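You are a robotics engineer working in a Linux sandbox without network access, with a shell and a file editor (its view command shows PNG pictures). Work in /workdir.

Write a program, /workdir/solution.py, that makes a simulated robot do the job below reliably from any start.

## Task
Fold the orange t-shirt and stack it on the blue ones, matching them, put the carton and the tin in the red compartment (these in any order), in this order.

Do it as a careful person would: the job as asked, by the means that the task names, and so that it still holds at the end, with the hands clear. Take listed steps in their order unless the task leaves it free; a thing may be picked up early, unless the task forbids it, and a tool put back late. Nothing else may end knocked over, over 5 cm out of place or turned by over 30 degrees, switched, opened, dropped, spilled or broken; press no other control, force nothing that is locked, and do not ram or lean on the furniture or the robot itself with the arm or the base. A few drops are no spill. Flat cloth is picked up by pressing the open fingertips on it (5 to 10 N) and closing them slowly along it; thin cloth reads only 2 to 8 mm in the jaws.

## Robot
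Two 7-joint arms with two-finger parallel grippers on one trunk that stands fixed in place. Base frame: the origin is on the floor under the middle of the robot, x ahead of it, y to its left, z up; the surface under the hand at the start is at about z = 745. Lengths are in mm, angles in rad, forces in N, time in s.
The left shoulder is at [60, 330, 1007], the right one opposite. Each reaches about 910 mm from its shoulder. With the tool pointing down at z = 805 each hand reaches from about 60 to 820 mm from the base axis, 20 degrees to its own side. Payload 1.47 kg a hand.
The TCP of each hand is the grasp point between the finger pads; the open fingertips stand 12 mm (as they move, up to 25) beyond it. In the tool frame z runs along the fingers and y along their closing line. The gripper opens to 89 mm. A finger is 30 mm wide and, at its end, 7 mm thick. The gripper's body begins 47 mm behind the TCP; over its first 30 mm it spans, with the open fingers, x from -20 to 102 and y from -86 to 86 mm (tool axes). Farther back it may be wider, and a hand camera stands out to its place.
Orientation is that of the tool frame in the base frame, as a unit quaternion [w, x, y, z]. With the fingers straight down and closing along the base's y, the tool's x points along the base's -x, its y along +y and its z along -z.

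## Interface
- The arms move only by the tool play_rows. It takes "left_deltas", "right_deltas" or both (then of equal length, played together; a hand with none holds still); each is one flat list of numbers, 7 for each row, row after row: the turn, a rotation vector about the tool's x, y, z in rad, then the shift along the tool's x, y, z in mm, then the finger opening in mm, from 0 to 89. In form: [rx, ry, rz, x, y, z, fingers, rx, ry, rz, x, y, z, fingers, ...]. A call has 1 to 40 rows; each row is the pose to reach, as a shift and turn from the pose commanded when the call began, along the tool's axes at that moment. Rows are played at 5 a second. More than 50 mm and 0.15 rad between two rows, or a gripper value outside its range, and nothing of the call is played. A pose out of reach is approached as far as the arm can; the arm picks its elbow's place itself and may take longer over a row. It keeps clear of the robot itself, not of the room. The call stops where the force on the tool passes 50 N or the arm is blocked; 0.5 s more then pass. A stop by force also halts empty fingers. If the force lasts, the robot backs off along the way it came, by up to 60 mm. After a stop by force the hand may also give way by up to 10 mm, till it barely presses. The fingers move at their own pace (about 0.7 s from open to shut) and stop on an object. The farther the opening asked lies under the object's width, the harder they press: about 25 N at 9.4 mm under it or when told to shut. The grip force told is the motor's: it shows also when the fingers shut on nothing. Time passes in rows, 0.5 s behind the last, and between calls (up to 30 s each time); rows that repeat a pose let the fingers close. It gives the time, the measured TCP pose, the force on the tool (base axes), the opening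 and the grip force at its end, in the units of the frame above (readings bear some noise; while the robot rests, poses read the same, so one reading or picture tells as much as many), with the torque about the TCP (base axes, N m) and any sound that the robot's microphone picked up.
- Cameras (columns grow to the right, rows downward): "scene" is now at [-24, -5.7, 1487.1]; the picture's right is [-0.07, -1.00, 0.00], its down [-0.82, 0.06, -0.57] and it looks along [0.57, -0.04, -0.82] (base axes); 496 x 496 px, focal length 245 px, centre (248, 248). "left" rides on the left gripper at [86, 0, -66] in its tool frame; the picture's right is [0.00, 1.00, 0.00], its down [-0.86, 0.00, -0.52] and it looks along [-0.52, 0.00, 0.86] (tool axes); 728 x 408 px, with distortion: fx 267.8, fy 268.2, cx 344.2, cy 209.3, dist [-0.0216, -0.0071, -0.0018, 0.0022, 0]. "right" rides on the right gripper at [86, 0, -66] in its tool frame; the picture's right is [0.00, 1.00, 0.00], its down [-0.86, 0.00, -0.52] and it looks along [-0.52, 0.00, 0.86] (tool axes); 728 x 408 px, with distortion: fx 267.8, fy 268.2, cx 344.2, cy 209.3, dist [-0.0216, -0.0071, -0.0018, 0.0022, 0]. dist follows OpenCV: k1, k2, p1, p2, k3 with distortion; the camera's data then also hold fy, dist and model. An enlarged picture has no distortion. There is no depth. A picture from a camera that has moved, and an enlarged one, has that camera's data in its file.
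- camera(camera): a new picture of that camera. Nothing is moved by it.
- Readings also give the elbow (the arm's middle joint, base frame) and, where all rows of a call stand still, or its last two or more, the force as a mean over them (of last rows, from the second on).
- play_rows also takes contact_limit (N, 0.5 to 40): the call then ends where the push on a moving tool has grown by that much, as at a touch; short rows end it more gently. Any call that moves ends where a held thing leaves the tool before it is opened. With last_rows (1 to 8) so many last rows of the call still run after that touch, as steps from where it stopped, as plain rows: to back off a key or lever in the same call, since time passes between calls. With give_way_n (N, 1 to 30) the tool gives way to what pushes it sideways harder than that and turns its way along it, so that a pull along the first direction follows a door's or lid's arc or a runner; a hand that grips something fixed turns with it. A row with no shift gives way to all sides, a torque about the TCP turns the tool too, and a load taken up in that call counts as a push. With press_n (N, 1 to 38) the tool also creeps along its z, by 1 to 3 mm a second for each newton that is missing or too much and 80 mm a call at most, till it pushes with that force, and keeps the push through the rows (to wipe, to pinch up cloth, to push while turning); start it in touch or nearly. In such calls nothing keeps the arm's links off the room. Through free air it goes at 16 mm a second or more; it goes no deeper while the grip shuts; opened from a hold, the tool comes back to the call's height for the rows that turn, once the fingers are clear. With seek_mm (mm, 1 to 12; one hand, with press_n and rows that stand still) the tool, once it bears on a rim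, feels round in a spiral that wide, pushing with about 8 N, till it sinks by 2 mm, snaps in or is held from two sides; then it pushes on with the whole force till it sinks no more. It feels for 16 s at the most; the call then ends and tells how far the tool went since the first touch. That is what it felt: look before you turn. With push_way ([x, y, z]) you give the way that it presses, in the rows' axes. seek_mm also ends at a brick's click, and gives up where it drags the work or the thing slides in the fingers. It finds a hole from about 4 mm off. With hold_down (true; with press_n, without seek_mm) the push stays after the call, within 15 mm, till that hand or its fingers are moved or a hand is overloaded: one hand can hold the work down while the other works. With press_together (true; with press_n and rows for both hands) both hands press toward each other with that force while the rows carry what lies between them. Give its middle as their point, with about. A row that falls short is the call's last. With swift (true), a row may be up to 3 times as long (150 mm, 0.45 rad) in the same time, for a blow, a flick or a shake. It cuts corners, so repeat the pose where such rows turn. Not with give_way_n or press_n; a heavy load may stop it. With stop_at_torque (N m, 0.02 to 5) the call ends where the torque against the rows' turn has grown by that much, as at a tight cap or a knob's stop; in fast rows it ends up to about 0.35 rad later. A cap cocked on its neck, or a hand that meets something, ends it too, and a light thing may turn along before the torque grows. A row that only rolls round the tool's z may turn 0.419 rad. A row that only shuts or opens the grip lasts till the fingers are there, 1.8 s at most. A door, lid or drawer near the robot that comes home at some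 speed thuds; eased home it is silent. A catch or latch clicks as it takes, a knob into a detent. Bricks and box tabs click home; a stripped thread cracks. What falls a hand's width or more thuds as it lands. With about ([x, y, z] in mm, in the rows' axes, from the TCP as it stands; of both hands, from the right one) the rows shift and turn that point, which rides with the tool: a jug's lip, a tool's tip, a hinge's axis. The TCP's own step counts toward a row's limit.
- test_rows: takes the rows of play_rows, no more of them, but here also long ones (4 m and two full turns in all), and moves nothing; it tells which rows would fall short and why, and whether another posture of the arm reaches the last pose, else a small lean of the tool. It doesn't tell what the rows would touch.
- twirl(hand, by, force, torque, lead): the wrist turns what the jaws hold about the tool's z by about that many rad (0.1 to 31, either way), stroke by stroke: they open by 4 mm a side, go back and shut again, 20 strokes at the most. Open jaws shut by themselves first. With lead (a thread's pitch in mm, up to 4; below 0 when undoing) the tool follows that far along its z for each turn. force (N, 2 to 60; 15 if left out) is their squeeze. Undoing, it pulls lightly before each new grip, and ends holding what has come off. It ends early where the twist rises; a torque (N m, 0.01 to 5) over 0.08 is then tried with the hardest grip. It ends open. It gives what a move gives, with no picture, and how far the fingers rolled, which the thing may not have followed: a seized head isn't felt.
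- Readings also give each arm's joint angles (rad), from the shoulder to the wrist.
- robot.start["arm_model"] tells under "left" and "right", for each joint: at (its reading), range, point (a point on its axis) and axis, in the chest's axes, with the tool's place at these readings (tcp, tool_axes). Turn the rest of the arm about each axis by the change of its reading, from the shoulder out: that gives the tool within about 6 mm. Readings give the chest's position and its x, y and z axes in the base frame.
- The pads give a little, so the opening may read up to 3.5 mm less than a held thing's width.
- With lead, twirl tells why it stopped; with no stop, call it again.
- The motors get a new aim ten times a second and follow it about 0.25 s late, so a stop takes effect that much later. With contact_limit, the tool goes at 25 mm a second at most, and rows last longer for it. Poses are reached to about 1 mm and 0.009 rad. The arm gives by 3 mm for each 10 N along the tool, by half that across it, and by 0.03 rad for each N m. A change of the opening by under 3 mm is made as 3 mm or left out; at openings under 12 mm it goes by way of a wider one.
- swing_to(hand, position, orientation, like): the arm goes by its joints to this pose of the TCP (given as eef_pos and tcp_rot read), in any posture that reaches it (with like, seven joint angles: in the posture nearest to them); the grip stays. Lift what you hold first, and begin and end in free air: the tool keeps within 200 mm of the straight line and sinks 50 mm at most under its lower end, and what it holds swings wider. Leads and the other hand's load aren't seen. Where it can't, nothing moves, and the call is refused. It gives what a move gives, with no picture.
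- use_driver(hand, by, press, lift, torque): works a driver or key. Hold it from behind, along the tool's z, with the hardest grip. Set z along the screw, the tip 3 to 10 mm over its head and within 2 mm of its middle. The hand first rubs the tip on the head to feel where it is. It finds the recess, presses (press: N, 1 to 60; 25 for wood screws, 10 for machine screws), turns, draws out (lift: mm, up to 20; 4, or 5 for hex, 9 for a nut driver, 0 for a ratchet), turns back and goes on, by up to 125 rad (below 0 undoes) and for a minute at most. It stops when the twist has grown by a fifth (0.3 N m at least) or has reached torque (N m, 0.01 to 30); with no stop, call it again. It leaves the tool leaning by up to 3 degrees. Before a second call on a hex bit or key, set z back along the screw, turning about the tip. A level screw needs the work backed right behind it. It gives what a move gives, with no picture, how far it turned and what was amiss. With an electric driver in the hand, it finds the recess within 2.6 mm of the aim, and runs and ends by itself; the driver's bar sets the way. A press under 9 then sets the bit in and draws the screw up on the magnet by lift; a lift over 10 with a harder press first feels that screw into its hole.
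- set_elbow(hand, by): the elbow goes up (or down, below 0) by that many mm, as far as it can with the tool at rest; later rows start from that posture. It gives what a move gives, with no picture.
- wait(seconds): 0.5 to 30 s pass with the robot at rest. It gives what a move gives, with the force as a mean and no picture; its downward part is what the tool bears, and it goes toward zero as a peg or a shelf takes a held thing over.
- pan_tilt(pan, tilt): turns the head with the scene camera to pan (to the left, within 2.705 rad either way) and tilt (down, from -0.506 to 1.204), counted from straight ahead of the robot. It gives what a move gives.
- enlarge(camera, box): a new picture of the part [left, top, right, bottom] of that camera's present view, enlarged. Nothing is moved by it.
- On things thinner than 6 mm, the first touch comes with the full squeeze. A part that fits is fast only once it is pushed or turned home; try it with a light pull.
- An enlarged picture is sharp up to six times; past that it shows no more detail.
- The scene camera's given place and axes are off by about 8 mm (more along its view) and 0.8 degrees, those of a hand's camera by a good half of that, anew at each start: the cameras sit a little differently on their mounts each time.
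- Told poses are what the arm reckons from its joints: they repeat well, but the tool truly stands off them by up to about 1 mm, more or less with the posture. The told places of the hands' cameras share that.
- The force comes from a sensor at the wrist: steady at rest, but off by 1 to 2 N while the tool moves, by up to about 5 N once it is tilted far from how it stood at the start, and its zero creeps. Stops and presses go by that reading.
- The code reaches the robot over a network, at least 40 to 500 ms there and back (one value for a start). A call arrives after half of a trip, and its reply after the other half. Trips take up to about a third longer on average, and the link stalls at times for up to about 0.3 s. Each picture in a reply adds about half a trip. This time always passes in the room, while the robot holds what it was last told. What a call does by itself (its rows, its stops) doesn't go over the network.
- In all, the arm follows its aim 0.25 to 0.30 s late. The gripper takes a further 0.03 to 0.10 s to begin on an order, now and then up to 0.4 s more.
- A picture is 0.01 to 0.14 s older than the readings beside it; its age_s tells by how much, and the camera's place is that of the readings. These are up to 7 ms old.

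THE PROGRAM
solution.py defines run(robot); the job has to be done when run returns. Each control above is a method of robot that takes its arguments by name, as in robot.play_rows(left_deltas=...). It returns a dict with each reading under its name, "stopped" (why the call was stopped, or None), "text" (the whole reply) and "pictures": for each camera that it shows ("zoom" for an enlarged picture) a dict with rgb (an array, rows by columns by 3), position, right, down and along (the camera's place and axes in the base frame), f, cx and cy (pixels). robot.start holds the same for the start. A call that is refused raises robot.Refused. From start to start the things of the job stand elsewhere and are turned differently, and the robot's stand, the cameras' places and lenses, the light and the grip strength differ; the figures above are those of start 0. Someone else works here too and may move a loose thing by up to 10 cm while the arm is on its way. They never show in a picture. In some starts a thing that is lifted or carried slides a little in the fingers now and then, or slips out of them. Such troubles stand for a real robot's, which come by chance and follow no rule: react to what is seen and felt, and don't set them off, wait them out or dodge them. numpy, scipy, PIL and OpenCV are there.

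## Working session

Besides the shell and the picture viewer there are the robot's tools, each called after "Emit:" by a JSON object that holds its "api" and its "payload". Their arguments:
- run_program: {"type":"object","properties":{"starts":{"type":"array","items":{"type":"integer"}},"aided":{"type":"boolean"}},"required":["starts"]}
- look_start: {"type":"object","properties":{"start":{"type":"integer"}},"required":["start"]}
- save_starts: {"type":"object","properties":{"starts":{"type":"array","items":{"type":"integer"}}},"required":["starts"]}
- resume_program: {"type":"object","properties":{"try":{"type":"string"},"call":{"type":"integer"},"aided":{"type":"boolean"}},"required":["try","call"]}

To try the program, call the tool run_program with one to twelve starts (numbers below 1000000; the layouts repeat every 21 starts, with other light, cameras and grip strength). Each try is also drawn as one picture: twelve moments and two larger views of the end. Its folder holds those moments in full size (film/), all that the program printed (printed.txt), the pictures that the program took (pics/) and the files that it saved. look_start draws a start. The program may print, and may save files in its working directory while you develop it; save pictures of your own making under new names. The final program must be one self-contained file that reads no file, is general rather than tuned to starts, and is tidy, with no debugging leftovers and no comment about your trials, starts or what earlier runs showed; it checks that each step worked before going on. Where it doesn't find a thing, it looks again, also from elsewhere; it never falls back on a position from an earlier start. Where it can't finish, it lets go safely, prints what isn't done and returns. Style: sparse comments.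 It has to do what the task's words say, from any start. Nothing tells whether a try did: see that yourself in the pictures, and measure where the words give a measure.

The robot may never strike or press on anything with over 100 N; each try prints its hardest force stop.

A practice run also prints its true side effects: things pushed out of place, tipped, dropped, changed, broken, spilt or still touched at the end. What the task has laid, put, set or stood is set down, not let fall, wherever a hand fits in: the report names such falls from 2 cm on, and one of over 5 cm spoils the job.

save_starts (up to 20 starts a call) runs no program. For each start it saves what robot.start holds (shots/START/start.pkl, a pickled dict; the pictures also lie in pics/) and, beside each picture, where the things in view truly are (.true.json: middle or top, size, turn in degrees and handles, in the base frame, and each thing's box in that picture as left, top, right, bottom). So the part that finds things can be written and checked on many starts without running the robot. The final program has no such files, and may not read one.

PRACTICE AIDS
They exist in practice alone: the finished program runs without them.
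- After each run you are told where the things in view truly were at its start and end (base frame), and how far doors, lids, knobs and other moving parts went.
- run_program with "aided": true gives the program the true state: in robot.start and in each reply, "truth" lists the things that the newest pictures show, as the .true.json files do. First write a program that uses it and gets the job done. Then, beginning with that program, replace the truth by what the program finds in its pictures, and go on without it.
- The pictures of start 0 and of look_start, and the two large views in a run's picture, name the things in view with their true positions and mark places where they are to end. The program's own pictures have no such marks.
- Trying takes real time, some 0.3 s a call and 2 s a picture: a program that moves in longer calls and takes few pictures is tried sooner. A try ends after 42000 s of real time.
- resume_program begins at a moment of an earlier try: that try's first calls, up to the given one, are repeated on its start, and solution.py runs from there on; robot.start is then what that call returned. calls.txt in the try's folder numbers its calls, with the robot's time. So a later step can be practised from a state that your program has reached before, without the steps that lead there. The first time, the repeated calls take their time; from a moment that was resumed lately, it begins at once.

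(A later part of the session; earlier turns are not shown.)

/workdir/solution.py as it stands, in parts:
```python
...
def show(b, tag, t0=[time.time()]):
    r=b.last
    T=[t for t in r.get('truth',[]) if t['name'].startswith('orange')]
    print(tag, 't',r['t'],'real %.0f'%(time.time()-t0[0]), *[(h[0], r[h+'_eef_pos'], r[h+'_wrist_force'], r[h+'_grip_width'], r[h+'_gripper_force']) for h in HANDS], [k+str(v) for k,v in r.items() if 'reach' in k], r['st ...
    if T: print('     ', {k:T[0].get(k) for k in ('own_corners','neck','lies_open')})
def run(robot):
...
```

Emit:
{"api": "run_program", "payload": {"starts": [0,2,3]}}

```text
start 0: the program ran to its end; ended at 57 s after 39 calls; force stops 0; side effects: none; picture: runs/005_start0/film.png
truly, at the start (base frame, mm): orange t-shirt middle [657.0, 272.0, 777.0], its own corners (two of the hem, then the upper outer ends) [[578.0, 278.0, 746.0], [651.0, 276.0, 746.0], [693.0, 167.0, 746.0], [613.0, 356.0, 746.0]], the middle of its top edge [737.0, 238.0, 750.0], 21% lying open; carton middle [389.0, 164.0, 757.0], turned 0.0 degrees; red compartment top [561.0, -519.0, 750.0], turned -86.0 degrees; tin middle [281.0, 200.0, 758.0], turned -113.0 degrees
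truly, at the end (base frame, mm): orange t-shirt middle [657.0, 272.0, 777.0], its own corners (two of the hem, then the upper outer ends) [[578.0, 278.0, 746.0], [651.0, 276.0, 746.0], [693.0, 167.0, 746.0], [613.0, 356.0, 746.0]], the middle of its top edge [737.0, 238.0, 750.0], 21% lying open; carton middle [389.0, 164.0, 757.0], turned 0.0 degrees; red compartment top [561.0, -519.0, 750.0], turned -86.0 degrees; tin middle [281.0, 200.0, 758.0], turned -113.0 degrees
ight_wrist_force: [0.1, -8.4, 0.9]
right_torque: [0.72, 0.05, 0.04]
right_grip_width: 40.0
right_gripper_force: 0.0
right_joint angles: [0.438, 0.106, 0.176, 2.121, -0.009, 0.915, 2.19]
right_elbow: [130.9, -287.0, 1293.2]
left joints allow a turn about the tool's z of: [5.236, -0.873]
right joints allow a turn about the tool's z of: [0.873, -5.236]
chest position: [0.0, -0.1, 1007.0]
chest axes: [[1.0, 0.0, 0.0], [0.0, 1.0, 0.0], [0.0, 0.0, 1.0]]
head pan, tilt: [-0.073, 0.96]
turn t 56.0 real 83 ('l', [449.1, 91.5, 901.9], [-0.1, -0.3, 0.0], 20.4, 0.1) ('r', [449.1, -91.5, 900.8], [-0.3, 0.1, 0.3], 20.0, 0.0) [] 
t: 56.0
left_eef_pos: [449.1, 91.5, 901.9]
left_tcp_rot: [-0.007, 1.0, -0.004, -0.003]
left_wrist_force: [-0.1, -0.3, 0.0]
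left_torque: [0.05, -0.01, 0.0]
left_grip_width: 20.4
left_gripper_force: 0.1
left_joint angles: [0.454, 0.044, 0.101, 2.185, -0.016, 0.925, 0.555]
left_elbow: [116.2, 297.0, 1296.9]
right_eef_pos: [449.1, -91.5, 900.8]
right_tcp_rot: [0.003, 1.0, 0.001, 0.003]
right_wrist_force: [-0.3, 0.1, 0.3]
right_torque: [-0.01, -0.04, 0.0]
right_grip_width: 20.0
right_gripper_force: 0.0
right_joint angles: [0.346, 0.035, 0.208, 2.203, -0.019, 0.904, 0.564]
right_elbow: [114.0, -299.1, 1298.1]
left joints allow a turn about the tool's z of: [3.491, -2.443]
right joints allow a turn about the tool's z of: [2.443, -3.491]
chest position: [0.0, -0.1, 1007.0]
chest axes: [[1.0, 0.0, 0.0], [0.0, 1.0, 0.0], [0.0, 0.0, 1.0]]
head pan, tilt: [-0.073, 0.96]
turn t 57.0 real 85 ('l', [450.8, 61.0, 899.1], [-0.3, 3.0, -0.3], 19.6, 0.0) ('r', [450.4, -62.1, 899.8], [0.3, -3.1, 0.5], 19.6, 0.0) [] 
t: 57.0
left_eef_pos: [450.8, 61.0, 899.1]
left_tcp_rot: [0.001, 1.0, -0.002, 0.003]
left_wrist_force: [-0.3, 3.0, -0.3]
left_torque: [-0.1, -0.03, -0.03]
left_grip_width: 19.6
left_gripper_force: 0.0
left_joint angles: [0.48, 0.091, 0.126, 2.14, -0.017, 0.906, 0.613]
left_elbow: [127.0, 288.0, 1294.1]
right_eef_pos: [450.4, -62.1, 899.8]
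right_tcp_rot: [0.002, 1.0, 0.002, -0.002]
right_wrist_force: [0.3, -3.1, 0.5]
right_torque: [0.19, 0.01, 0.0]
right_grip_width: 19.6
right_gripper_force: 0.0
right_joint angles: [0.375, 0.096, 0.232, 2.131, -0.03, 0.923, 0.62]
right_elbow: [129.1, -289.9, 1294.0]
left joints allow a turn about the tool's z of: [3.665, -2.443]
right joints allow a turn about the tool's z of: [2.443, -3.665]
chest position: [0.0, -0.1, 1007.0]
chest axes: [[1.0, 0.0, 0.0], [0.0, 1.0, 0.0], [0.0, 0.0, 1.0]]
head pan, tilt: [-0.073, 0.96]

start 2: the program ran to its end; ended at 66 s after 39 calls; force stops 0; side effects: none; picture: runs/005_start2/film.png
truly, at the start (base frame, mm): orange t-shirt middle [735.0, 321.0, 777.0], its own corners (two of the hem, then the upper outer ends) [[658.0, 304.0, 746.0], [728.0, 323.0, 746.0], [800.0, 231.0, 746.0], [669.0, 388.0, 746.0]], the middle of its top edge [822.0, 311.0, 750.0], 21% lying open; carton middle [470.0, 251.0, 757.0], turned -170.0 degrees; red compartment top [607.0, -425.0, 750.0], turned -90.0 degrees; tin middle [384.0, 328.0, 758.0], turned -70.0 degrees
truly, at the end (base frame, mm): orange t-shirt middle [735.0, 321.0, 777.0], its own corners (two of the hem, then the upper outer ends) [[658.0, 304.0, 746.0], [728.0, 323.0, 746.0], [800.0, 231.0, 746.0], [669.0, 388.0, 746.0]], the middle of its top edge [822.0, 311.0, 750.0], 21% lying open; carton middle [470.0, 251.0, 757.0], turned -170.0 degrees; red compartment top [607.0, -425.0, 750.0], turned -90.0 degrees; tin middle [384.0, 328.0, 758.0], turned -70.0 degrees; folded blue t-shirt middle [427.0, -425.0, 781.0], turned -90.0 degrees; folded blue t-shirt middle [432.0, -426.0, 760.0], turned -90.0 degrees; gift tray middle [473.0, -425.0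, 756.0], turned -90.0 degrees
_wrist_force: [-0.3, -8.9, 0.0]
right_torque: [0.75, -0.04, 0.0]
right_grip_width: 40.0
right_gripper_force: 0.0
right_joint angles: [0.141, 0.124, 0.482, 2.115, -0.061, 0.918, 2.229]
right_elbow: [138.0, -294.2, 1292.0]
left joints allow a turn about the tool's z of: [5.236, -0.873]
right joints allow a turn about the tool's z of: [0.698, -5.934]
chest position: [-0.1, 0.0, 1006.9]
chest axes: [[1.0, 0.0, 0.0], [0.0, 1.0, 0.0], [0.0, 0.0, 1.0]]
head pan, tilt: [-0.07, 0.958]
turn t 63.5 real 92 ('l', [448.8, 90.5, 901.6], [0.4, -0.3, 0.2], 19.7, 0.0) ('r', [448.9, -91.1, 901.9], [0.1, 0.2, -0.1], 20.0, 0.1) [] 
t: 63.5
left_eef_pos: [448.8, 90.5, 901.6]
left_tcp_rot: [-0.004, 1.0, -0.003, 0.001]
left_wrist_force: [0.4, -0.3, 0.2]
left_torque: [0.03, 0.06, 0.0]
left_grip_width: 19.7
left_gripper_force: 0.0
left_joint angles: [0.738, 0.038, -0.185, 2.194, -0.003, 0.913, 0.55]
left_elbow: [113.1, 295.0, 1298.0]
right_eef_pos: [448.9, -91.1, 901.9]
right_tcp_rot: [0.003, 1.0, 0.004, 0.002]
right_wrist_force: [0.1, 0.2, -0.1]
right_torque: [-0.02, 0.02, 0.0]
right_grip_width: 20.0
right_gripper_force: 0.1
right_joint angles: [0.047, 0.038, 0.511, 2.201, -0.033, 0.908, 0.571]
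right_elbow: [116.0, -302.0, 1298.0]
left joints allow a turn about the tool's z of: [3.491, -2.443]
right joints allow a turn about the tool's z of: [2.443, -3.665]
chest position: [0.0, 0.0, 1006.9]
chest axes: [[1.0, 0.0, 0.0], [0.0, 1.0, 0.0], [0.0, 0.0, 1.0]]
head pan, tilt: [-0.07, 0.958]
turn t 65.1 real 95 ('l', [450.4, 61.3, 898.3], [0.1, 3.7, -0.6], 18.8, 0.0) ('r', [450.4, -61.2, 899.3], [0.2, -3.7, 0.2], 19.1, 0.0) [] 
t: 65.1
left_eef_pos: [450.4, 61.3, 898.3]
left_tcp_rot: [-0.003, 1.0, -0.002, -0.003]
left_wrist_force: [0.1, 3.7, -0.6]
left_torque: [-0.16, -0.01, 0.0]
left_grip_width: 18.8
left_gripper_force: 0.0
left_joint angles: [0.757, 0.099, -0.157, 2.129, 0.017, 0.92, 0.586]
left_elbow: [123.9, 280.1, 1293.0]
right_eef_pos: [450.4, -61.2, 899.3]
right_tcp_rot: [0.001, 1.0, -0.001, 0.001]
right_wrist_force: [0.2, -3.7, 0.2]
right_torque: [0.23, 0.04, 0.0]
right_grip_width: 19.1
right_gripper_force: 0.0
right_joint angles: [0.084, 0.106, 0.531, 2.135, -0.072, 0.915, 0.658]
right_elbow: [134.0, -296.9, 1293.0]
left joints allow a turn about the tool's z of: [3.665, -2.443]
right joints allow a turn about the tool's z of: [2.443, -4.363]
chest position: [0.1, 0.0, 1006.9]
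chest axes: [[1.0, 0.0, -0.0001], [0.0, 1.0, 0.0], [0.0001, 0.0, 1.0]]
head pan, tilt: [-0.07, 0.958]

start 3: the program ran to its end; ended at 63 s after 39 calls; force stops 0; side effects: none; picture: runs/005_start3/film.png
truly, at the start (base frame, mm): orange t-shirt middle [693.0, 149.0, 777.0], its own corners (two of the hem, then the upper outer ends) [[618.0, 124.0, 746.0], [686.0, 151.0, 746.0], [767.0, 67.0, 746.0], [620.0, 209.0, 746.0]], the middle of its top edge [780.0, 150.0, 750.0], 20% lying open; carton middle [381.0, 123.0, 757.0], turned -125.0 degrees; red compartment top [566.0, -589.0, 750.0], turned -94.0 degrees; tin middle [294.0, 145.0, 758.0], turned -98.0 degrees
truly, at the end (base frame, mm): orange t-shirt middle [693.0, 149.0, 777.0], its own corners (two of the hem, then the upper outer ends) [[618.0, 124.0, 746.0], [686.0, 151.0, 746.0], [767.0, 67.0, 746.0], [620.0, 209.0, 746.0]], the middle of its top edge [780.0, 150.0, 750.0], 20% lying open; carton middle [381.0, 123.0, 757.0], turned -125.0 degrees; red compartment top [566.0, -589.0, 750.0], turned -94.0 degrees; tin middle [294.0, 145.0, 758.0], turned -98.0 degrees
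02]
right_wrist_force: [-0.4, -7.1, -0.8]
right_torque: [0.59, -0.05, 0.02]
right_grip_width: 40.1
right_gripper_force: 0.0
right_joint angles: [0.805, 0.103, -0.195, 2.126, 0.031, 0.906, 2.162]
right_elbow: [124.0, -279.0, 1293.0]
left joints allow a turn about the tool's z of: [5.236, -0.873]
right joints allow a turn about the tool's z of: [0.873, -5.236]
chest position: [0.1, -0.2, 1007.0]
chest axes: [[1.0, 0.0, 0.0], [0.0, 1.0, 0.0], [0.0, 0.0, 1.0]]
head pan, tilt: [-0.183, 0.99]
turn t 61.5 real 90 ('l', [449.0, 91.6, 902.1], [0.0, -0.4, 0.8], 19.9, 0.0) ('r', [449.8, -91.3, 901.6], [-0.2, 0.1, -0.1], 19.9, 0.1) [] 
t: 61.5
left_eef_pos: [449.0, 91.6, 902.1]
left_tcp_rot: [-0.002, 1.0, -0.003, 0.0]
left_wrist_force: [0.0, -0.4, 0.8]
left_torque: [0.05, 0.01, 0.02]
left_grip_width: 19.9
left_gripper_force: 0.0
left_joint angles: [0.387, 0.035, 0.164, 2.196, -0.01, 0.911, 0.552]
left_elbow: [114.1, 299.0, 1298.1]
right_eef_pos: [449.8, -91.3, 901.6]
right_tcp_rot: [0.002, 1.0, 0.005, 0.002]
right_wrist_force: [-0.2, 0.1, -0.1]
right_torque: [-0.01, -0.04, 0.0]
right_grip_width: 19.9
right_gripper_force: 0.1
right_joint angles: [0.688, 0.037, -0.138, 2.199, 0.0, 0.906, 0.539]
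right_elbow: [113.0, -296.0, 1298.0]
left joints allow a turn about the tool's z of: [3.491, -2.443]
right joints allow a turn about the tool's z of: [2.443, -3.491]
chest position: [0.1, -0.2, 1007.0]
chest axes: [[1.0, 0.0, 0.0], [0.0, 1.0, 0.0], [0.0, 0.0, 1.0]]
head pan, tilt: [-0.183, 0.99]
turn t 62.8 real 92 ('l', [450.8, 61.3, 899.2], [0.2, 3.1, 0.2], 19.7, 0.0) ('r', [449.9, -61.2, 898.8], [-0.2, -3.2, 0.1], 19.7, 0.0) [] 
t: 62.8
left_eef_pos: [450.8, 61.3, 899.2]
left_tcp_rot: [-0.002, 1.0, 0.0, -0.001]
left_wrist_force: [0.2, 3.1, 0.2]
left_torque: [-0.08, 0.04, 0.01]
left_grip_width: 19.7
left_gripper_force: 0.0
left_joint angles: [0.417, 0.098, 0.19, 2.131, -0.026, 0.92, 0.623]
left_elbow: [128.9, 289.1, 1294.0]
right_eef_pos: [449.9, -61.2, 898.8]
right_tcp_rot: [0.001, 1.0, -0.002, 0.001]
right_wrist_force: [-0.2, -3.2, 0.1]
right_torque: [0.12, -0.05, 0.01]
right_grip_width: 19.7
right_gripper_force: 0.0
right_joint angles: [0.712, 0.093, -0.11, 2.138, 0.009, 0.911, 0.6]
right_elbow: [123.1, -283.0, 1293.9]
left joints allow a turn about the tool's z of: [3.665, -2.443]
right joints allow a turn about the tool's z of: [2.443, -3.665]
chest position: [0.1, -0.2, 1007.0]
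chest axes: [[1.0, 0.0, 0.0], [0.0, 1.0, 0.0], [0.0, 0.0, 1.0]]
head pan, tilt: [-0.183, 0.99]
```

```bash
cd /workdir; ls -l --time-style=full-iso runs/*/log.pkl; d=$(ls -d runs/*start0 | tail -1); cat $d/printed.txt | grep -v "chest\|torque\|head pan\|gripper_force"; ls $d/pics
```

```text
-rw-r--r-- 1 agent agent 6858690 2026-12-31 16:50:08.374803783 +0000 runs/003_start0/log.pkl
-rw-r--r-- 1 agent agent 3138693 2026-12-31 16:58:20.654781675 +0000 runs/004_start0/log.pkl
-rw-r--r-- 1 agent agent 3022557 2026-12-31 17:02:58.627768170 +0000 runs/005_start0/log.pkl
-rw-r--r-- 1 agent agent 3022481 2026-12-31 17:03:08.978768726 +0000 runs/005_start2/log.pkl
-rw-r--r-- 1 agent agent 3022756 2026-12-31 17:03:05.838768867 +0000 runs/005_start3/log.pkl
near 89 t 3.1 real 4 ('l', [382.6, 259.7, 1117.1], [0.0, -0.1, 0.3], 88.8, 0.1) ('r', [450.7, -120.0, 764.8], [0.6, -0.3, 0.1], 88.8, 0.1) [] 
pressed 89 t 5.3 real 7 ('l', [382.5, 259.9, 1117.1], [0.0, 0.0, 0.2], 88.8, 0.0) ('r', [450.5, -119.2, 757.0], [-2.4, -1.5, 5.5], 89.2, 0.3) [] 
near 70 t 7.4 real 11 ('l', [382.7, 259.9, 1117.0], [-0.1, 0.1, -0.2], 88.8, 0.1) ('r', [449.7, -120.2, 765.5], [0.0, 0.1, 0.4], 70.4, 0.0) [] 
pressed 70 t 9.7 real 14 ('l', [382.5, 259.9, 1117.1], [-0.2, 0.0, 0.0], 88.8, 0.0) ('r', [450.3, -119.4, 763.1], [-0.6, -0.2, 6.6], 70.4, 1.3) [] 
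near 55 t 11.8 real 17 ('l', [382.6, 259.8, 1117.0], [-0.1, 0.0, 0.1], 88.8, 0.1) ('r', [450.3, -120.3, 771.2], [0.2, -0.2, 0.2], 55.2, 0.0) [] 
pressed 55 t 14.1 real 21 ('l', [382.5, 259.9, 1117.1], [-0.1, 0.0, 0.2], 88.8, 0.0) ('r', [451.5, -119.5, 766.8], [-0.3, 0.0, 5.9], 55.2, 0.6) [] 
near 40 t 16.1 real 24 ('l', [382.6, 259.9, 1117.0], [0.2, 0.2, 0.1], 88.8, 0.0) ('r', [450.9, -119.9, 771.1], [0.3, -0.3, 0.5], 39.6, 0.0) [] 
pressed 40 t 18.4 real 28 ('l', [382.5, 259.9, 1117.1], [0.1, 0.0, 0.1], 88.8, 0.2) ('r', [450.8, -119.4, 769.1], [-0.6, -0.7, 6.7], 39.6, 0.2) [] 
near 25 t 20.5 real 31 ('l', [382.6, 259.8, 1117.0], [0.2, -0.3, 0.1], 88.8, 0.1) ('r', [450.0, -120.4, 770.9], [0.1, -0.2, 0.0], 25.2, 0.1) [] 
pressed 25 t 22.8 real 35 ('l', [382.4, 259.9, 1117.1], [0.0, -0.2, 0.2], 88.8, 0.1) ('r', [450.2, -119.8, 769.8], [-2.6, -1.7, 7.7], 26.0, 1.3) [] 
near 12 t 24.9 real 38 ('l', [382.6, 259.8, 1117.1], [0.1, -0.4, 0.2], 88.8, 0.1) ('r', [450.1, -119.9, 770.2], [-0.4, -0.1, 0.3], 12.0, 0.1) [] 
pressed 12 t 27.1 real 41 ('l', [382.5, 259.9, 1117.1], [0.2, -0.4, 0.2], 88.8, 0.0) ('r', [450.4, -119.7, 769.7], [-2.1, -1.4, 5.2], 12.4, 1.4) [] 
near 0 t 29.2 real 44 ('l', [382.6, 259.8, 1117.1], [0.0, -0.2, 0.3], 88.8, 0.0) ('r', [450.2, -120.2, 770.9], [-0.1, -0.2, 0.6], 0.0, 20.4) [] 
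pressed 0 t 31.5 real 48 ('l', [382.4, 259.9, 1117.1], [0.1, -0.2, 0.2], 88.8, 0.1) ('r', [449.9, -119.8, 769.1], [-2.9, -1.4, 7.3], 0.0, 20.3) [] 
up t 32.7 real 50 ('l', [382.6, 259.9, 1117.0], [-0.1, -0.3, 0.0], 88.8, 0.1) ('r', [449.6, -120.1, 797.5], [-0.2, -0.1, 0.3], 40.0, 0.0) [] 
close8 t 35.5 real 54 ('l', [382.6, 259.9, 1117.1], [-0.1, -0.4, 0.0], 88.8, 0.0) ('r', [449.6, -120.0, 800.7], [-0.1, 0.0, 0.1], 0.0, 20.2) [] 
open1 t 37.0 real 56 ('l', [382.6, 259.9, 1117.1], [-0.1, -0.4, 0.0], 88.8, 0.0) ('r', [449.6, -120.1, 797.5], [0.1, 0.3, 0.4], 40.0, 0.1) [] 
close1 t 38.2 real 58 ('l', [382.6, 259.9, 1117.1], [0.0, -0.4, -0.1], 88.8, 0.0) ('r', [449.7, -120.1, 797.5], [0.2, 0.2, 0.4], 0.0, 20.0) [] 
open1 move t 39.0 real 59 ('l', [382.6, 259.9, 1117.0], [0.0, -0.4, 0.0], 88.8, 0.2) ('r', [449.5, -120.2, 800.7], [0.1, -0.2, -0.1], 40.0, 0.1) [] 
close1 move t 40.5 real 61 ('l', [382.6, 259.9, 1117.1], [-0.1, -0.4, 0.1], 88.8, 0.0) ('r', [449.4, -120.3, 797.3], [0.2, -0.1, 0.3], 0.0, 20.2) [] 
up t 41.7 real 63 ('l', [382.6, 259.8, 1117.1], [-0.2, -0.3, 0.0], 88.8, 0.1) ('r', [450.0, -120.1, 900.8], [0.0, -0.3, 0.6], 40.0, 0.1) [] 
{'stopped': None, 'text': 'right hand would fall short: row 1, 2 (row 1: the arm is stretched; short by 79.0 mm and 0.0 rad; no clear posture reaches the last pose from here)', 'right hand would fall short': 'row 1, 2 (row 1: the arm is stretched; short by 79.0 mm and 0.0 rad; no clear posture reaches the last pose from here)', 'pictures': {}}
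turn t 44.9 real 68 ('l', [450.2, 300.4, 1000.6], [0.0, -0.5, 0.1], 40.4, 0.1) ('r', [450.0, -300.1, 999.9], [0.1, 0.0, 0.5], 40.0, 0.1) [] 
turn t 47.9 real 72 ('l', [450.1, 299.2, 999.6], [0.1, -0.2, 0.1], 40.4, 0.0) ('r', [450.1, -299.9, 999.4], [0.0, -0.4, 0.5], 40.0, 0.0) [] 
t: 47.9
left_eef_pos: [450.1, 299.2, 999.6]
left_tcp_rot: [0.002, 0.997, -0.073, 0.0]
left_wrist_force: [0.1, -0.2, 0.1]
left_grip_width: 40.4
left_joint angles: [0.483, -0.304, -0.365, 2.236, -0.112, 1.194, 0.03]
left_elbow: [32.0, 366.1, 1301.0]
right_eef_pos: [450.1, -299.9, 999.4]
right_tcp_rot: [0.001, 0.997, 0.072, -0.001]
right_wrist_force: [0.0, -0.4, 0.5]
right_grip_width: 40.0
right_joint angles: [0.349, -0.291, -0.244, 2.238, -0.077, 1.19, 0.0]
right_elbow: [30.9, -354.0, 1302.1]
left joints allow a turn about the tool's z of: [4.014, -3.142]
right joints allow a turn about the tool's z of: [3.142, -4.014]
turn t 51.4 real 76 ('l', [449.0, 100.7, 898.6], [0.1, -0.3, 0.1], 40.4, 0.0) ('r', [450.4, -99.6, 900.3], [0.2, -0.4, 0.3], 40.0, 0.0) [] 
t: 51.4
left_eef_pos: [449.0, 100.7, 898.6]
left_tcp_rot: [-0.002, 0.707, 0.707, 0.002]
left_wrist_force: [0.1, -0.3, 0.1]
left_grip_width: 40.4
left_joint angles: [0.515, 0.026, 0.019, 2.218, -0.007, 0.901, 2.11]
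left_elbow: [112.0, 300.1, 1298.9]
right_eef_pos: [450.4, -99.6, 900.3]
right_tcp_rot: [0.001, 0.708, -0.707, 0.0]
right_wrist_force: [0.2, -0.4, 0.3]
right_grip_width: 40.0
right_joint angles: [0.396, 0.03, 0.14, 2.21, -0.005, 0.904, 2.107]
right_elbow: [113.1, -300.1, 1297.9]
left joints allow a turn about the tool's z of: [5.061, -0.873]
right joints allow a turn about the tool's z of: [0.873, -5.061]
turn t 52.6 real 78 ('l', [450.9, 54.0, 899.3], [0.1, 8.0, -0.2], 40.4, 0.1) ('r', [450.4, -53.5, 899.4], [0.1, -8.4, 0.9], 40.0, 0.0) [] 
t: 52.6
left_eef_pos: [450.9, 54.0, 899.3]
left_tcp_rot: [0.005, 0.707, 0.707, -0.006]
left_wrist_force: [0.1, 8.0, -0.2]
left_grip_width: 40.4
left_joint angles: [0.552, 0.103, 0.059, 2.126, 0.01, 0.908, 2.175]
left_elbow: [127.9, 283.9, 1293.1]
right_eef_pos: [450.4, -53.5, 899.4]
right_tcp_rot: [0.002, -0.707, 0.707, 0.006]
right_wrist_force: [0.1, -8.4, 0.9]
right_grip_width: 40.0
right_joint angles: [0.438, 0.106, 0.176, 2.121, -0.009, 0.915, 2.19]
right_elbow: [130.9, -287.0, 1293.2]
left joints allow a turn about the tool's z of: [5.236, -0.873]
right joints allow a turn about the tool's z of: [0.873, -5.236]
turn t 56.0 real 83 ('l', [449.1, 91.5, 901.9], [-0.1, -0.3, 0.0], 20.4, 0.1) ('r', [449.1, -91.5, 900.8], [-0.3, 0.1, 0.3], 20.0, 0.0) [] 
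t: 56.0
left_eef_pos: [449.1, 91.5, 901.9]
left_tcp_rot: [-0.007, 1.0, -0.004, -0.003]
left_wrist_force: [-0.1, -0.3, 0.0]
left_grip_width: 20.4
left_joint angles: [0.454, 0.044, 0.101, 2.185, -0.016, 0.925, 0.555]
left_elbow: [116.2, 297.0, 1296.9]
right_eef_pos: [449.1, -91.5, 900.8]
right_tcp_rot: [0.003, 1.0, 0.001, 0.003]
right_wrist_force: [-0.3, 0.1, 0.3]
right_grip_width: 20.0
right_joint angles: [0.346, 0.035, 0.208, 2.203, -0.019, 0.904, 0.564]
right_elbow: [114.0, -299.1, 1298.1]
left joints allow a turn about the tool's z of: [3.491, -2.443]
right joints allow a turn about the tool's z of: [2.443, -3.491]
turn t 57.0 real 85 ('l', [450.8, 61.0, 899.1], [-0.3, 3.0, -0.3], 19.6, 0.0) ('r', [450.4, -62.1, 899.8], [0.3, -3.1, 0.5], 19.6, 0.0) [] 
t: 57.0
left_eef_pos: [450.8, 61.0, 899.1]
left_tcp_rot: [0.001, 1.0, -0.002, 0.003]
left_wrist_force: [-0.3, 3.0, -0.3]
left_grip_width: 19.6
left_joint angles: [0.48, 0.091, 0.126, 2.14, -0.017, 0.906, 0.613]
left_elbow: [127.0, 288.0, 1294.1]
right_eef_pos: [450.4, -62.1, 899.8]
right_tcp_rot: [0.002, 1.0, 0.002, -0.002]
right_wrist_force: [0.3, -3.1, 0.5]
right_grip_width: 19.6
right_joint angles: [0.375, 0.096, 0.232, 2.131, -0.03, 0.923, 0.62]
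right_elbow: [129.1, -289.9, 1294.0]
left joints allow a turn about the tool's z of: [3.665, -2.443]
right joints allow a turn about the tool's z of: [2.443, -3.665]
000_left.json
000_left.png
000_right.json
000_right.png
000_scene.json
000_scene.png
041_scene.json
041_scene.png
043_scene.json
043_scene.png
045_scene.json
045_scene.png
047_scene.json
047_scene.png
```

```bash
cd /workdir; cat > dev/base.py <<'E'
import numpy as np, cv2, pickle, time
from scipy.spatial.transform import Rotation as Rot

HANDS = ("left", "right")
SIDE = {"left": 1, "right": -1}
DOWN = np.diag([-1.0, 1.0, -1.0])
TABLE = 745.0
PI = np.pi

def unit(v):
    v = np.asarray(v, float)
    return v / max(np.linalg.norm(v), 1e-9)
def heading(a): return np.array([np.cos(a), np.sin(a)])
def angle(v): return np.arctan2(v[1], v[0])
def perp(v): return np.array([-v[1], v[0]])
def wrap(a): return (a + PI) % (2 * PI) - PI
def tip_reach(w): return np.interp(w, [0, 25, 40, 55, 70, 89], [24.7, 25, 24.1, 21.8, 18.3, 12])

def pose(xy, z, yaw, lean=(0, 0), grip=0):
    """x, y, z, yaw, lean (the level way that the fingers point, in rad), opening."""
    return np.array([xy[0], xy[1], z, yaw, lean[0], lean[1], grip], float)
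def frame(q):
    return Rot.from_rotvec([q[5], -q[4], 0]).as_matrix() @ Rot.from_rotvec([0, 0, q[3]]).as_matrix() @ DOWN
def edit(q, xy=None, z=None, yaw=None, lean=None, grip=None, by=(0, 0, 0)):
    q = q.copy()
    for i, v in ((slice(0, 2), xy), (2, z), (3, yaw), (slice(4, 6), lean), (6, grip)):
        if v is not None: q[i] = v
    q[:3] += by
    return q

class Bot:
    def __init__(s, robot):
        s.r = robot
        s.last = robot.start
        s.log = []
        s.q = {}
        for h in HANDS:
            s.q[h] = np.zeros(7); s.q[h][6] = s.width(h) if s.last[h + "_gripper_force"] < 4 else 0
            j = s.last[h + "_joint angles"]
            s.q[h][3] = s.azimuth(h, s.pos(h)) + SIDE[h] * (PI + j[6])
            s.sync(h)
    def shoulder(s, h): return np.array([60.0, 330.0 * SIDE[h], 1007.0])
    def azimuth(s, h, p): return angle(np.asarray(p[:2]) - s.shoulder(h)[:2])
    def sync(s, h):
        w, x, y, z = s.last[h + "_tcp_rot"]
        R = Rot.from_quat([x, y, z, w]).as_matrix()
        lean = unit(R[:2, 2]) * np.arccos(np.clip(-R[2, 2], -1, 1))
        M = Rot.from_rotvec([lean[1], -lean[0], 0]).as_matrix().T @ R @ DOWN
        q = s.q[h]
        s.q[h] = pose(s.pos(h), s.pos(h)[2], q[3] + wrap(angle(M[:, 0]) - q[3]), lean, q[6])
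    def note(s, rep, tag=""):
        if "left_eef_pos" in rep: s.last = rep
        s.log.append((tag, rep))
        return rep
    def pos(s, h): return np.array(s.last[h + "_eef_pos"], float)
    def force(s, h): return np.array(s.last[h + "_wrist_force"], float)
    def width(s, h): return s.last[h + "_grip_width"]
    def yaw_for(s, h, xy, a, near=None, period=PI):
        mid = s.azimuth(h, xy) + SIDE[h] * PI
        near = s.q[h][3] if near is None else near
        opts = [y for y in a + period * np.arange(-5, 6) if abs(y - mid) < 2.85]
        return min(opts, key=lambda y: abs(y - near))
    def stretch(s, h, q):
        z = frame(q)[:, 2]
        d = q[:3] - 247 * z - s.shoulder(h)
        out = unit(d - z * (d @ z))
        return np.linalg.norm(d - 76 * out)
    def within(s, h, q, limit=630):
        q = q.copy()
        for _ in range(40):
            if s.stretch(h, q) < limit: break
            q[4:6] += 0.03 * heading(s.azimuth(h, q))
        return q
    def play(s, rows, tag="", **kw):
        n = max(len(v) for v in rows.values())
        for a in range(0, n, 40):
            args = {}
            for h, v in rows.items():
                p0, R0 = s.q[h][:3], frame(s.q[h])
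                flat = []
                for i in range(a, min(n, a + 40)):
                    q = v[min(i, len(v) - 1)]
                    flat += [*Rot.from_matrix(R0.T @ frame(q)).as_rotvec(), *(R0.T @ (q[:3] - p0)), np.clip(q[6], 0, 89)]
                args[h + "_deltas"] = [float(x) for x in flat]
                s.q[h] = q.copy()
            rep = s.note(s.r.play_rows(**args, **kw), tag)
            for h in rows:
                short = any(k.startswith(h + " hand out of reach") for k in rep)
                if rep["stopped"] or short or "press_n" in kw or np.linalg.norm(s.pos(h) - s.q[h][:3]) > 9: s.sync(h)
            if tag: show(s, tag)
            if rep["stopped"]: break
        return rep
    def rows(s, goals, step=48, turn=0.14, start=None):
        goals = {h: g if isinstance(g, list) else [g] for h, g in goals.items()}
        cur = {h: (start or s.q)[h] for h in goals}
        rows = {h: [] for h in goals}
        for k in range(max(len(g) for g in goals.values())):
            nxt = {h: g[min(k, len(g) - 1)] for h, g in goals.items()}
            d = {h: nxt[h] - cur[h] for h in goals}
            st = step[k] if isinstance(step, (list, tuple)) else step
            n = max(1, *[int(np.ceil(max(np.linalg.norm(v[:3]) / st, (abs(v[3]) + np.linalg.norm(v[4:6])) / turn))) for v in d.values()])
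            for h in goals:
                rows[h] += [edit(cur[h] + d[h] * i / n, grip=nxt[h][6]) for i in range(1, n + 1)]
            cur = nxt
        return rows
    def go(s, goals, tag="", step=48, turn=0.14, hold=0, **kw):
        rows = s.rows(goals, step, turn)
        return s.play({h: v + v[-1:] * hold for h, v in rows.items()}, tag, **kw)
    def fast(s, goals, tag="", hold=1):
        return s.go(goals, tag, step=100, turn=0.32, hold=hold, swift=True)
    def pic(s, cam, tag=""):
        return s.note(s.r.camera(camera=cam), tag)["pictures"][cam]
    def zoom(s, cam, box, tag=""):
        return s.note(s.r.enlarge(camera=cam, box=[int(b) for b in box]), tag)["pictures"]["zoom"]
    def dump(s):
        pickle.dump(s.log, open("log.pkl", "wb"))

def project(cam, P):
    d = np.asarray(P, float) - cam["position"]
    z = d @ cam["along"]
    return np.stack([cam["cx"] + cam["f"] * (d @ cam["right"]) / z, cam["cy"] + cam["f"] * (d @ cam["down"]) / z], -1)

def scene_zoom(b, c, half=330, z=TABLE, tag=""):
    cam = b.r.start["pictures"]["scene"] if "scene" in b.r.start["pictures"] else b.__dict__.setdefault("scam", None) or b.pic("scene")
    b.scam = cam
    uv = project(cam, [[c[0] + i * half, c[1] + j * half, z] for i in (-.8, .8) for j in (-1, 1)])
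    return b.zoom("scene", np.clip([*uv.min(0), *uv.max(0)], 0, 495), tag)

def show(b, tag, t0=[time.time()]):
    r=b.last
    T=[t for t in r.get('truth',[]) if t['name'].startswith('orange')]
    f=lambda v:np.round(v).astype(int).tolist()
    print(tag, 't',r['t'],'real %.0f'%(time.time()-t0[0]), *[(h[0], f(r[h+'_eef_pos']), r[h+'_wrist_force'], r[h+'_grip_width']) for h in HANDS], [k[:5]+str(v) for k,v in r.items() if 'reach' in k] or '', r['stopped'] or '')
    if T: print('      ', f(T[0]['own_corners']), f(T[0]['neck']), T[0]['lies_open'], flush=True)
def truth(b, name='orange t-shirt'):
    for tag, r in b.log[::-1] + [('', b.r.start)]:
        for t in r.get('truth', []):
            if t['name'] == name: return t
E
cat > dev/e4.py <<'E'
VAR={382.6:0,365.1:1,377.0:2,363.6:3,406.8:4,456.4:5}
def pinch(b, spots, v, w=40):
    up={h:edit(q,z=TABLE+110,grip=w) for h,q in spots.items()}
    b.fast(up)
    b.go({h:edit(q,z=TABLE+32) for h,q in up.items()},'near',step=35)
    b.play({h:[b.q[h]]*4 for h in spots},'pressed',press_n=7)
    if v%3==0: b.play({h:[edit(b.q[h],grip=g) for g in (30,20,10,0)] for h in spots},'closed')
    if v%3==1: b.play({h:[edit(b.q[h],grip=0)] for h in spots},'closed')
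    if v%3==2: b.play({h:[edit(b.q[h],grip=g) for g in (20,0)] for h in spots},'closed',press_n=7)
def run(robot):
    b = Bot(robot); v=VAR[robot.start['left_eef_pos'][0]]
    s=truth(b); c=np.array(s['centre'][:2]); yc=truth(b,'red compartment')['top'][1]+365
    A=np.array(s['own_corners'][2][:2]); d=unit(A-c); A=A-d*22
    b.fast({'right':pose([380,-480],1050,-PI,grip=40),'left':b.within('left',pose(A,950,b.yaw_for('left',A,angle(d)),grip=40))})
    pinch(b,{'left':b.within('left',pose(A,770,b.q['left'][3]))},v)
    q=b.q['left']; end=b.within('left',edit(q,xy=[520,yc-150],z=800,lean=(0,0)))
    b.go({'left':[edit(q,z=850),edit(end,z=850),end]},'drag',step=40)
    b.go({'left':[edit(end,grip=40),edit(end,grip=40),edit(end,grip=40,z=900)]},'let go')
    b.fast({'left':pose([400,yc+480],1000,b.q['left'][3],grip=40)})
    scene_zoom(b,[560,yc+50]); show(b,'look')
    s=truth(b); c=np.array(s['centre'][:2]); spots={}
    for h,i in (('right',2),('left',3)):
        P=np.array(s['own_corners'][i][:2]); d=unit(P-c); P=P-d*22
        spots[h]=b.within(h,pose(P,770,b.yaw_for(h,P,angle(d),near=SIDE[h]*PI/2)))
    pinch(b,spots,v); scene_zoom(b,[560,yc+50])
    half=[190,200,180,190,200,180][v]; x0,x1=((620,300),(330,660))[v//3]
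    Q=lambda x,z:{h:b.within(h,pose([x,yc+SIDE[h]*half],z,SIDE[h]*PI/2)) for h in HANDS}
    top=Q(x0,1150)
    b.go({h:[edit(b.q[h],z=850),top[h]] for h in HANDS},'lift',step=40,hold=2)
    scene_zoom(b,[x0,yc],300,1000); 
    b.go({h:[Q(x0+(x1-x0)*t,z)[h] for t,z in ((0.25,1010),(0.6,860),(1,785))] for h in HANDS},'lay',step=35)
    scene_zoom(b,[500,yc])
    b.go({h:[edit(b.q[h],grip=40),edit(b.q[h],grip=40),edit(b.q[h],grip=40,z=880)] for h in HANDS},'let go')
    b.fast({h:pose([380,yc+SIDE[h]*480],1000,b.q[h][3],grip=89) for h in HANDS})
    scene_zoom(b,[500,yc],280); show(b,'end')
    b.fast({'right':pose([520,yc],1120,0,(-0.45,0),89)}); b.zoom('right',[100,0,600,400])
    b.fast({'right':pose([400 if v<3 else 650,yc],900,0,(-0.45,0),89)}); b.zoom('right',[100,0,600,400])
    b.dump()
E
cat dev/base.py dev/e4.py > solution.py
```

```text
(no output)
```

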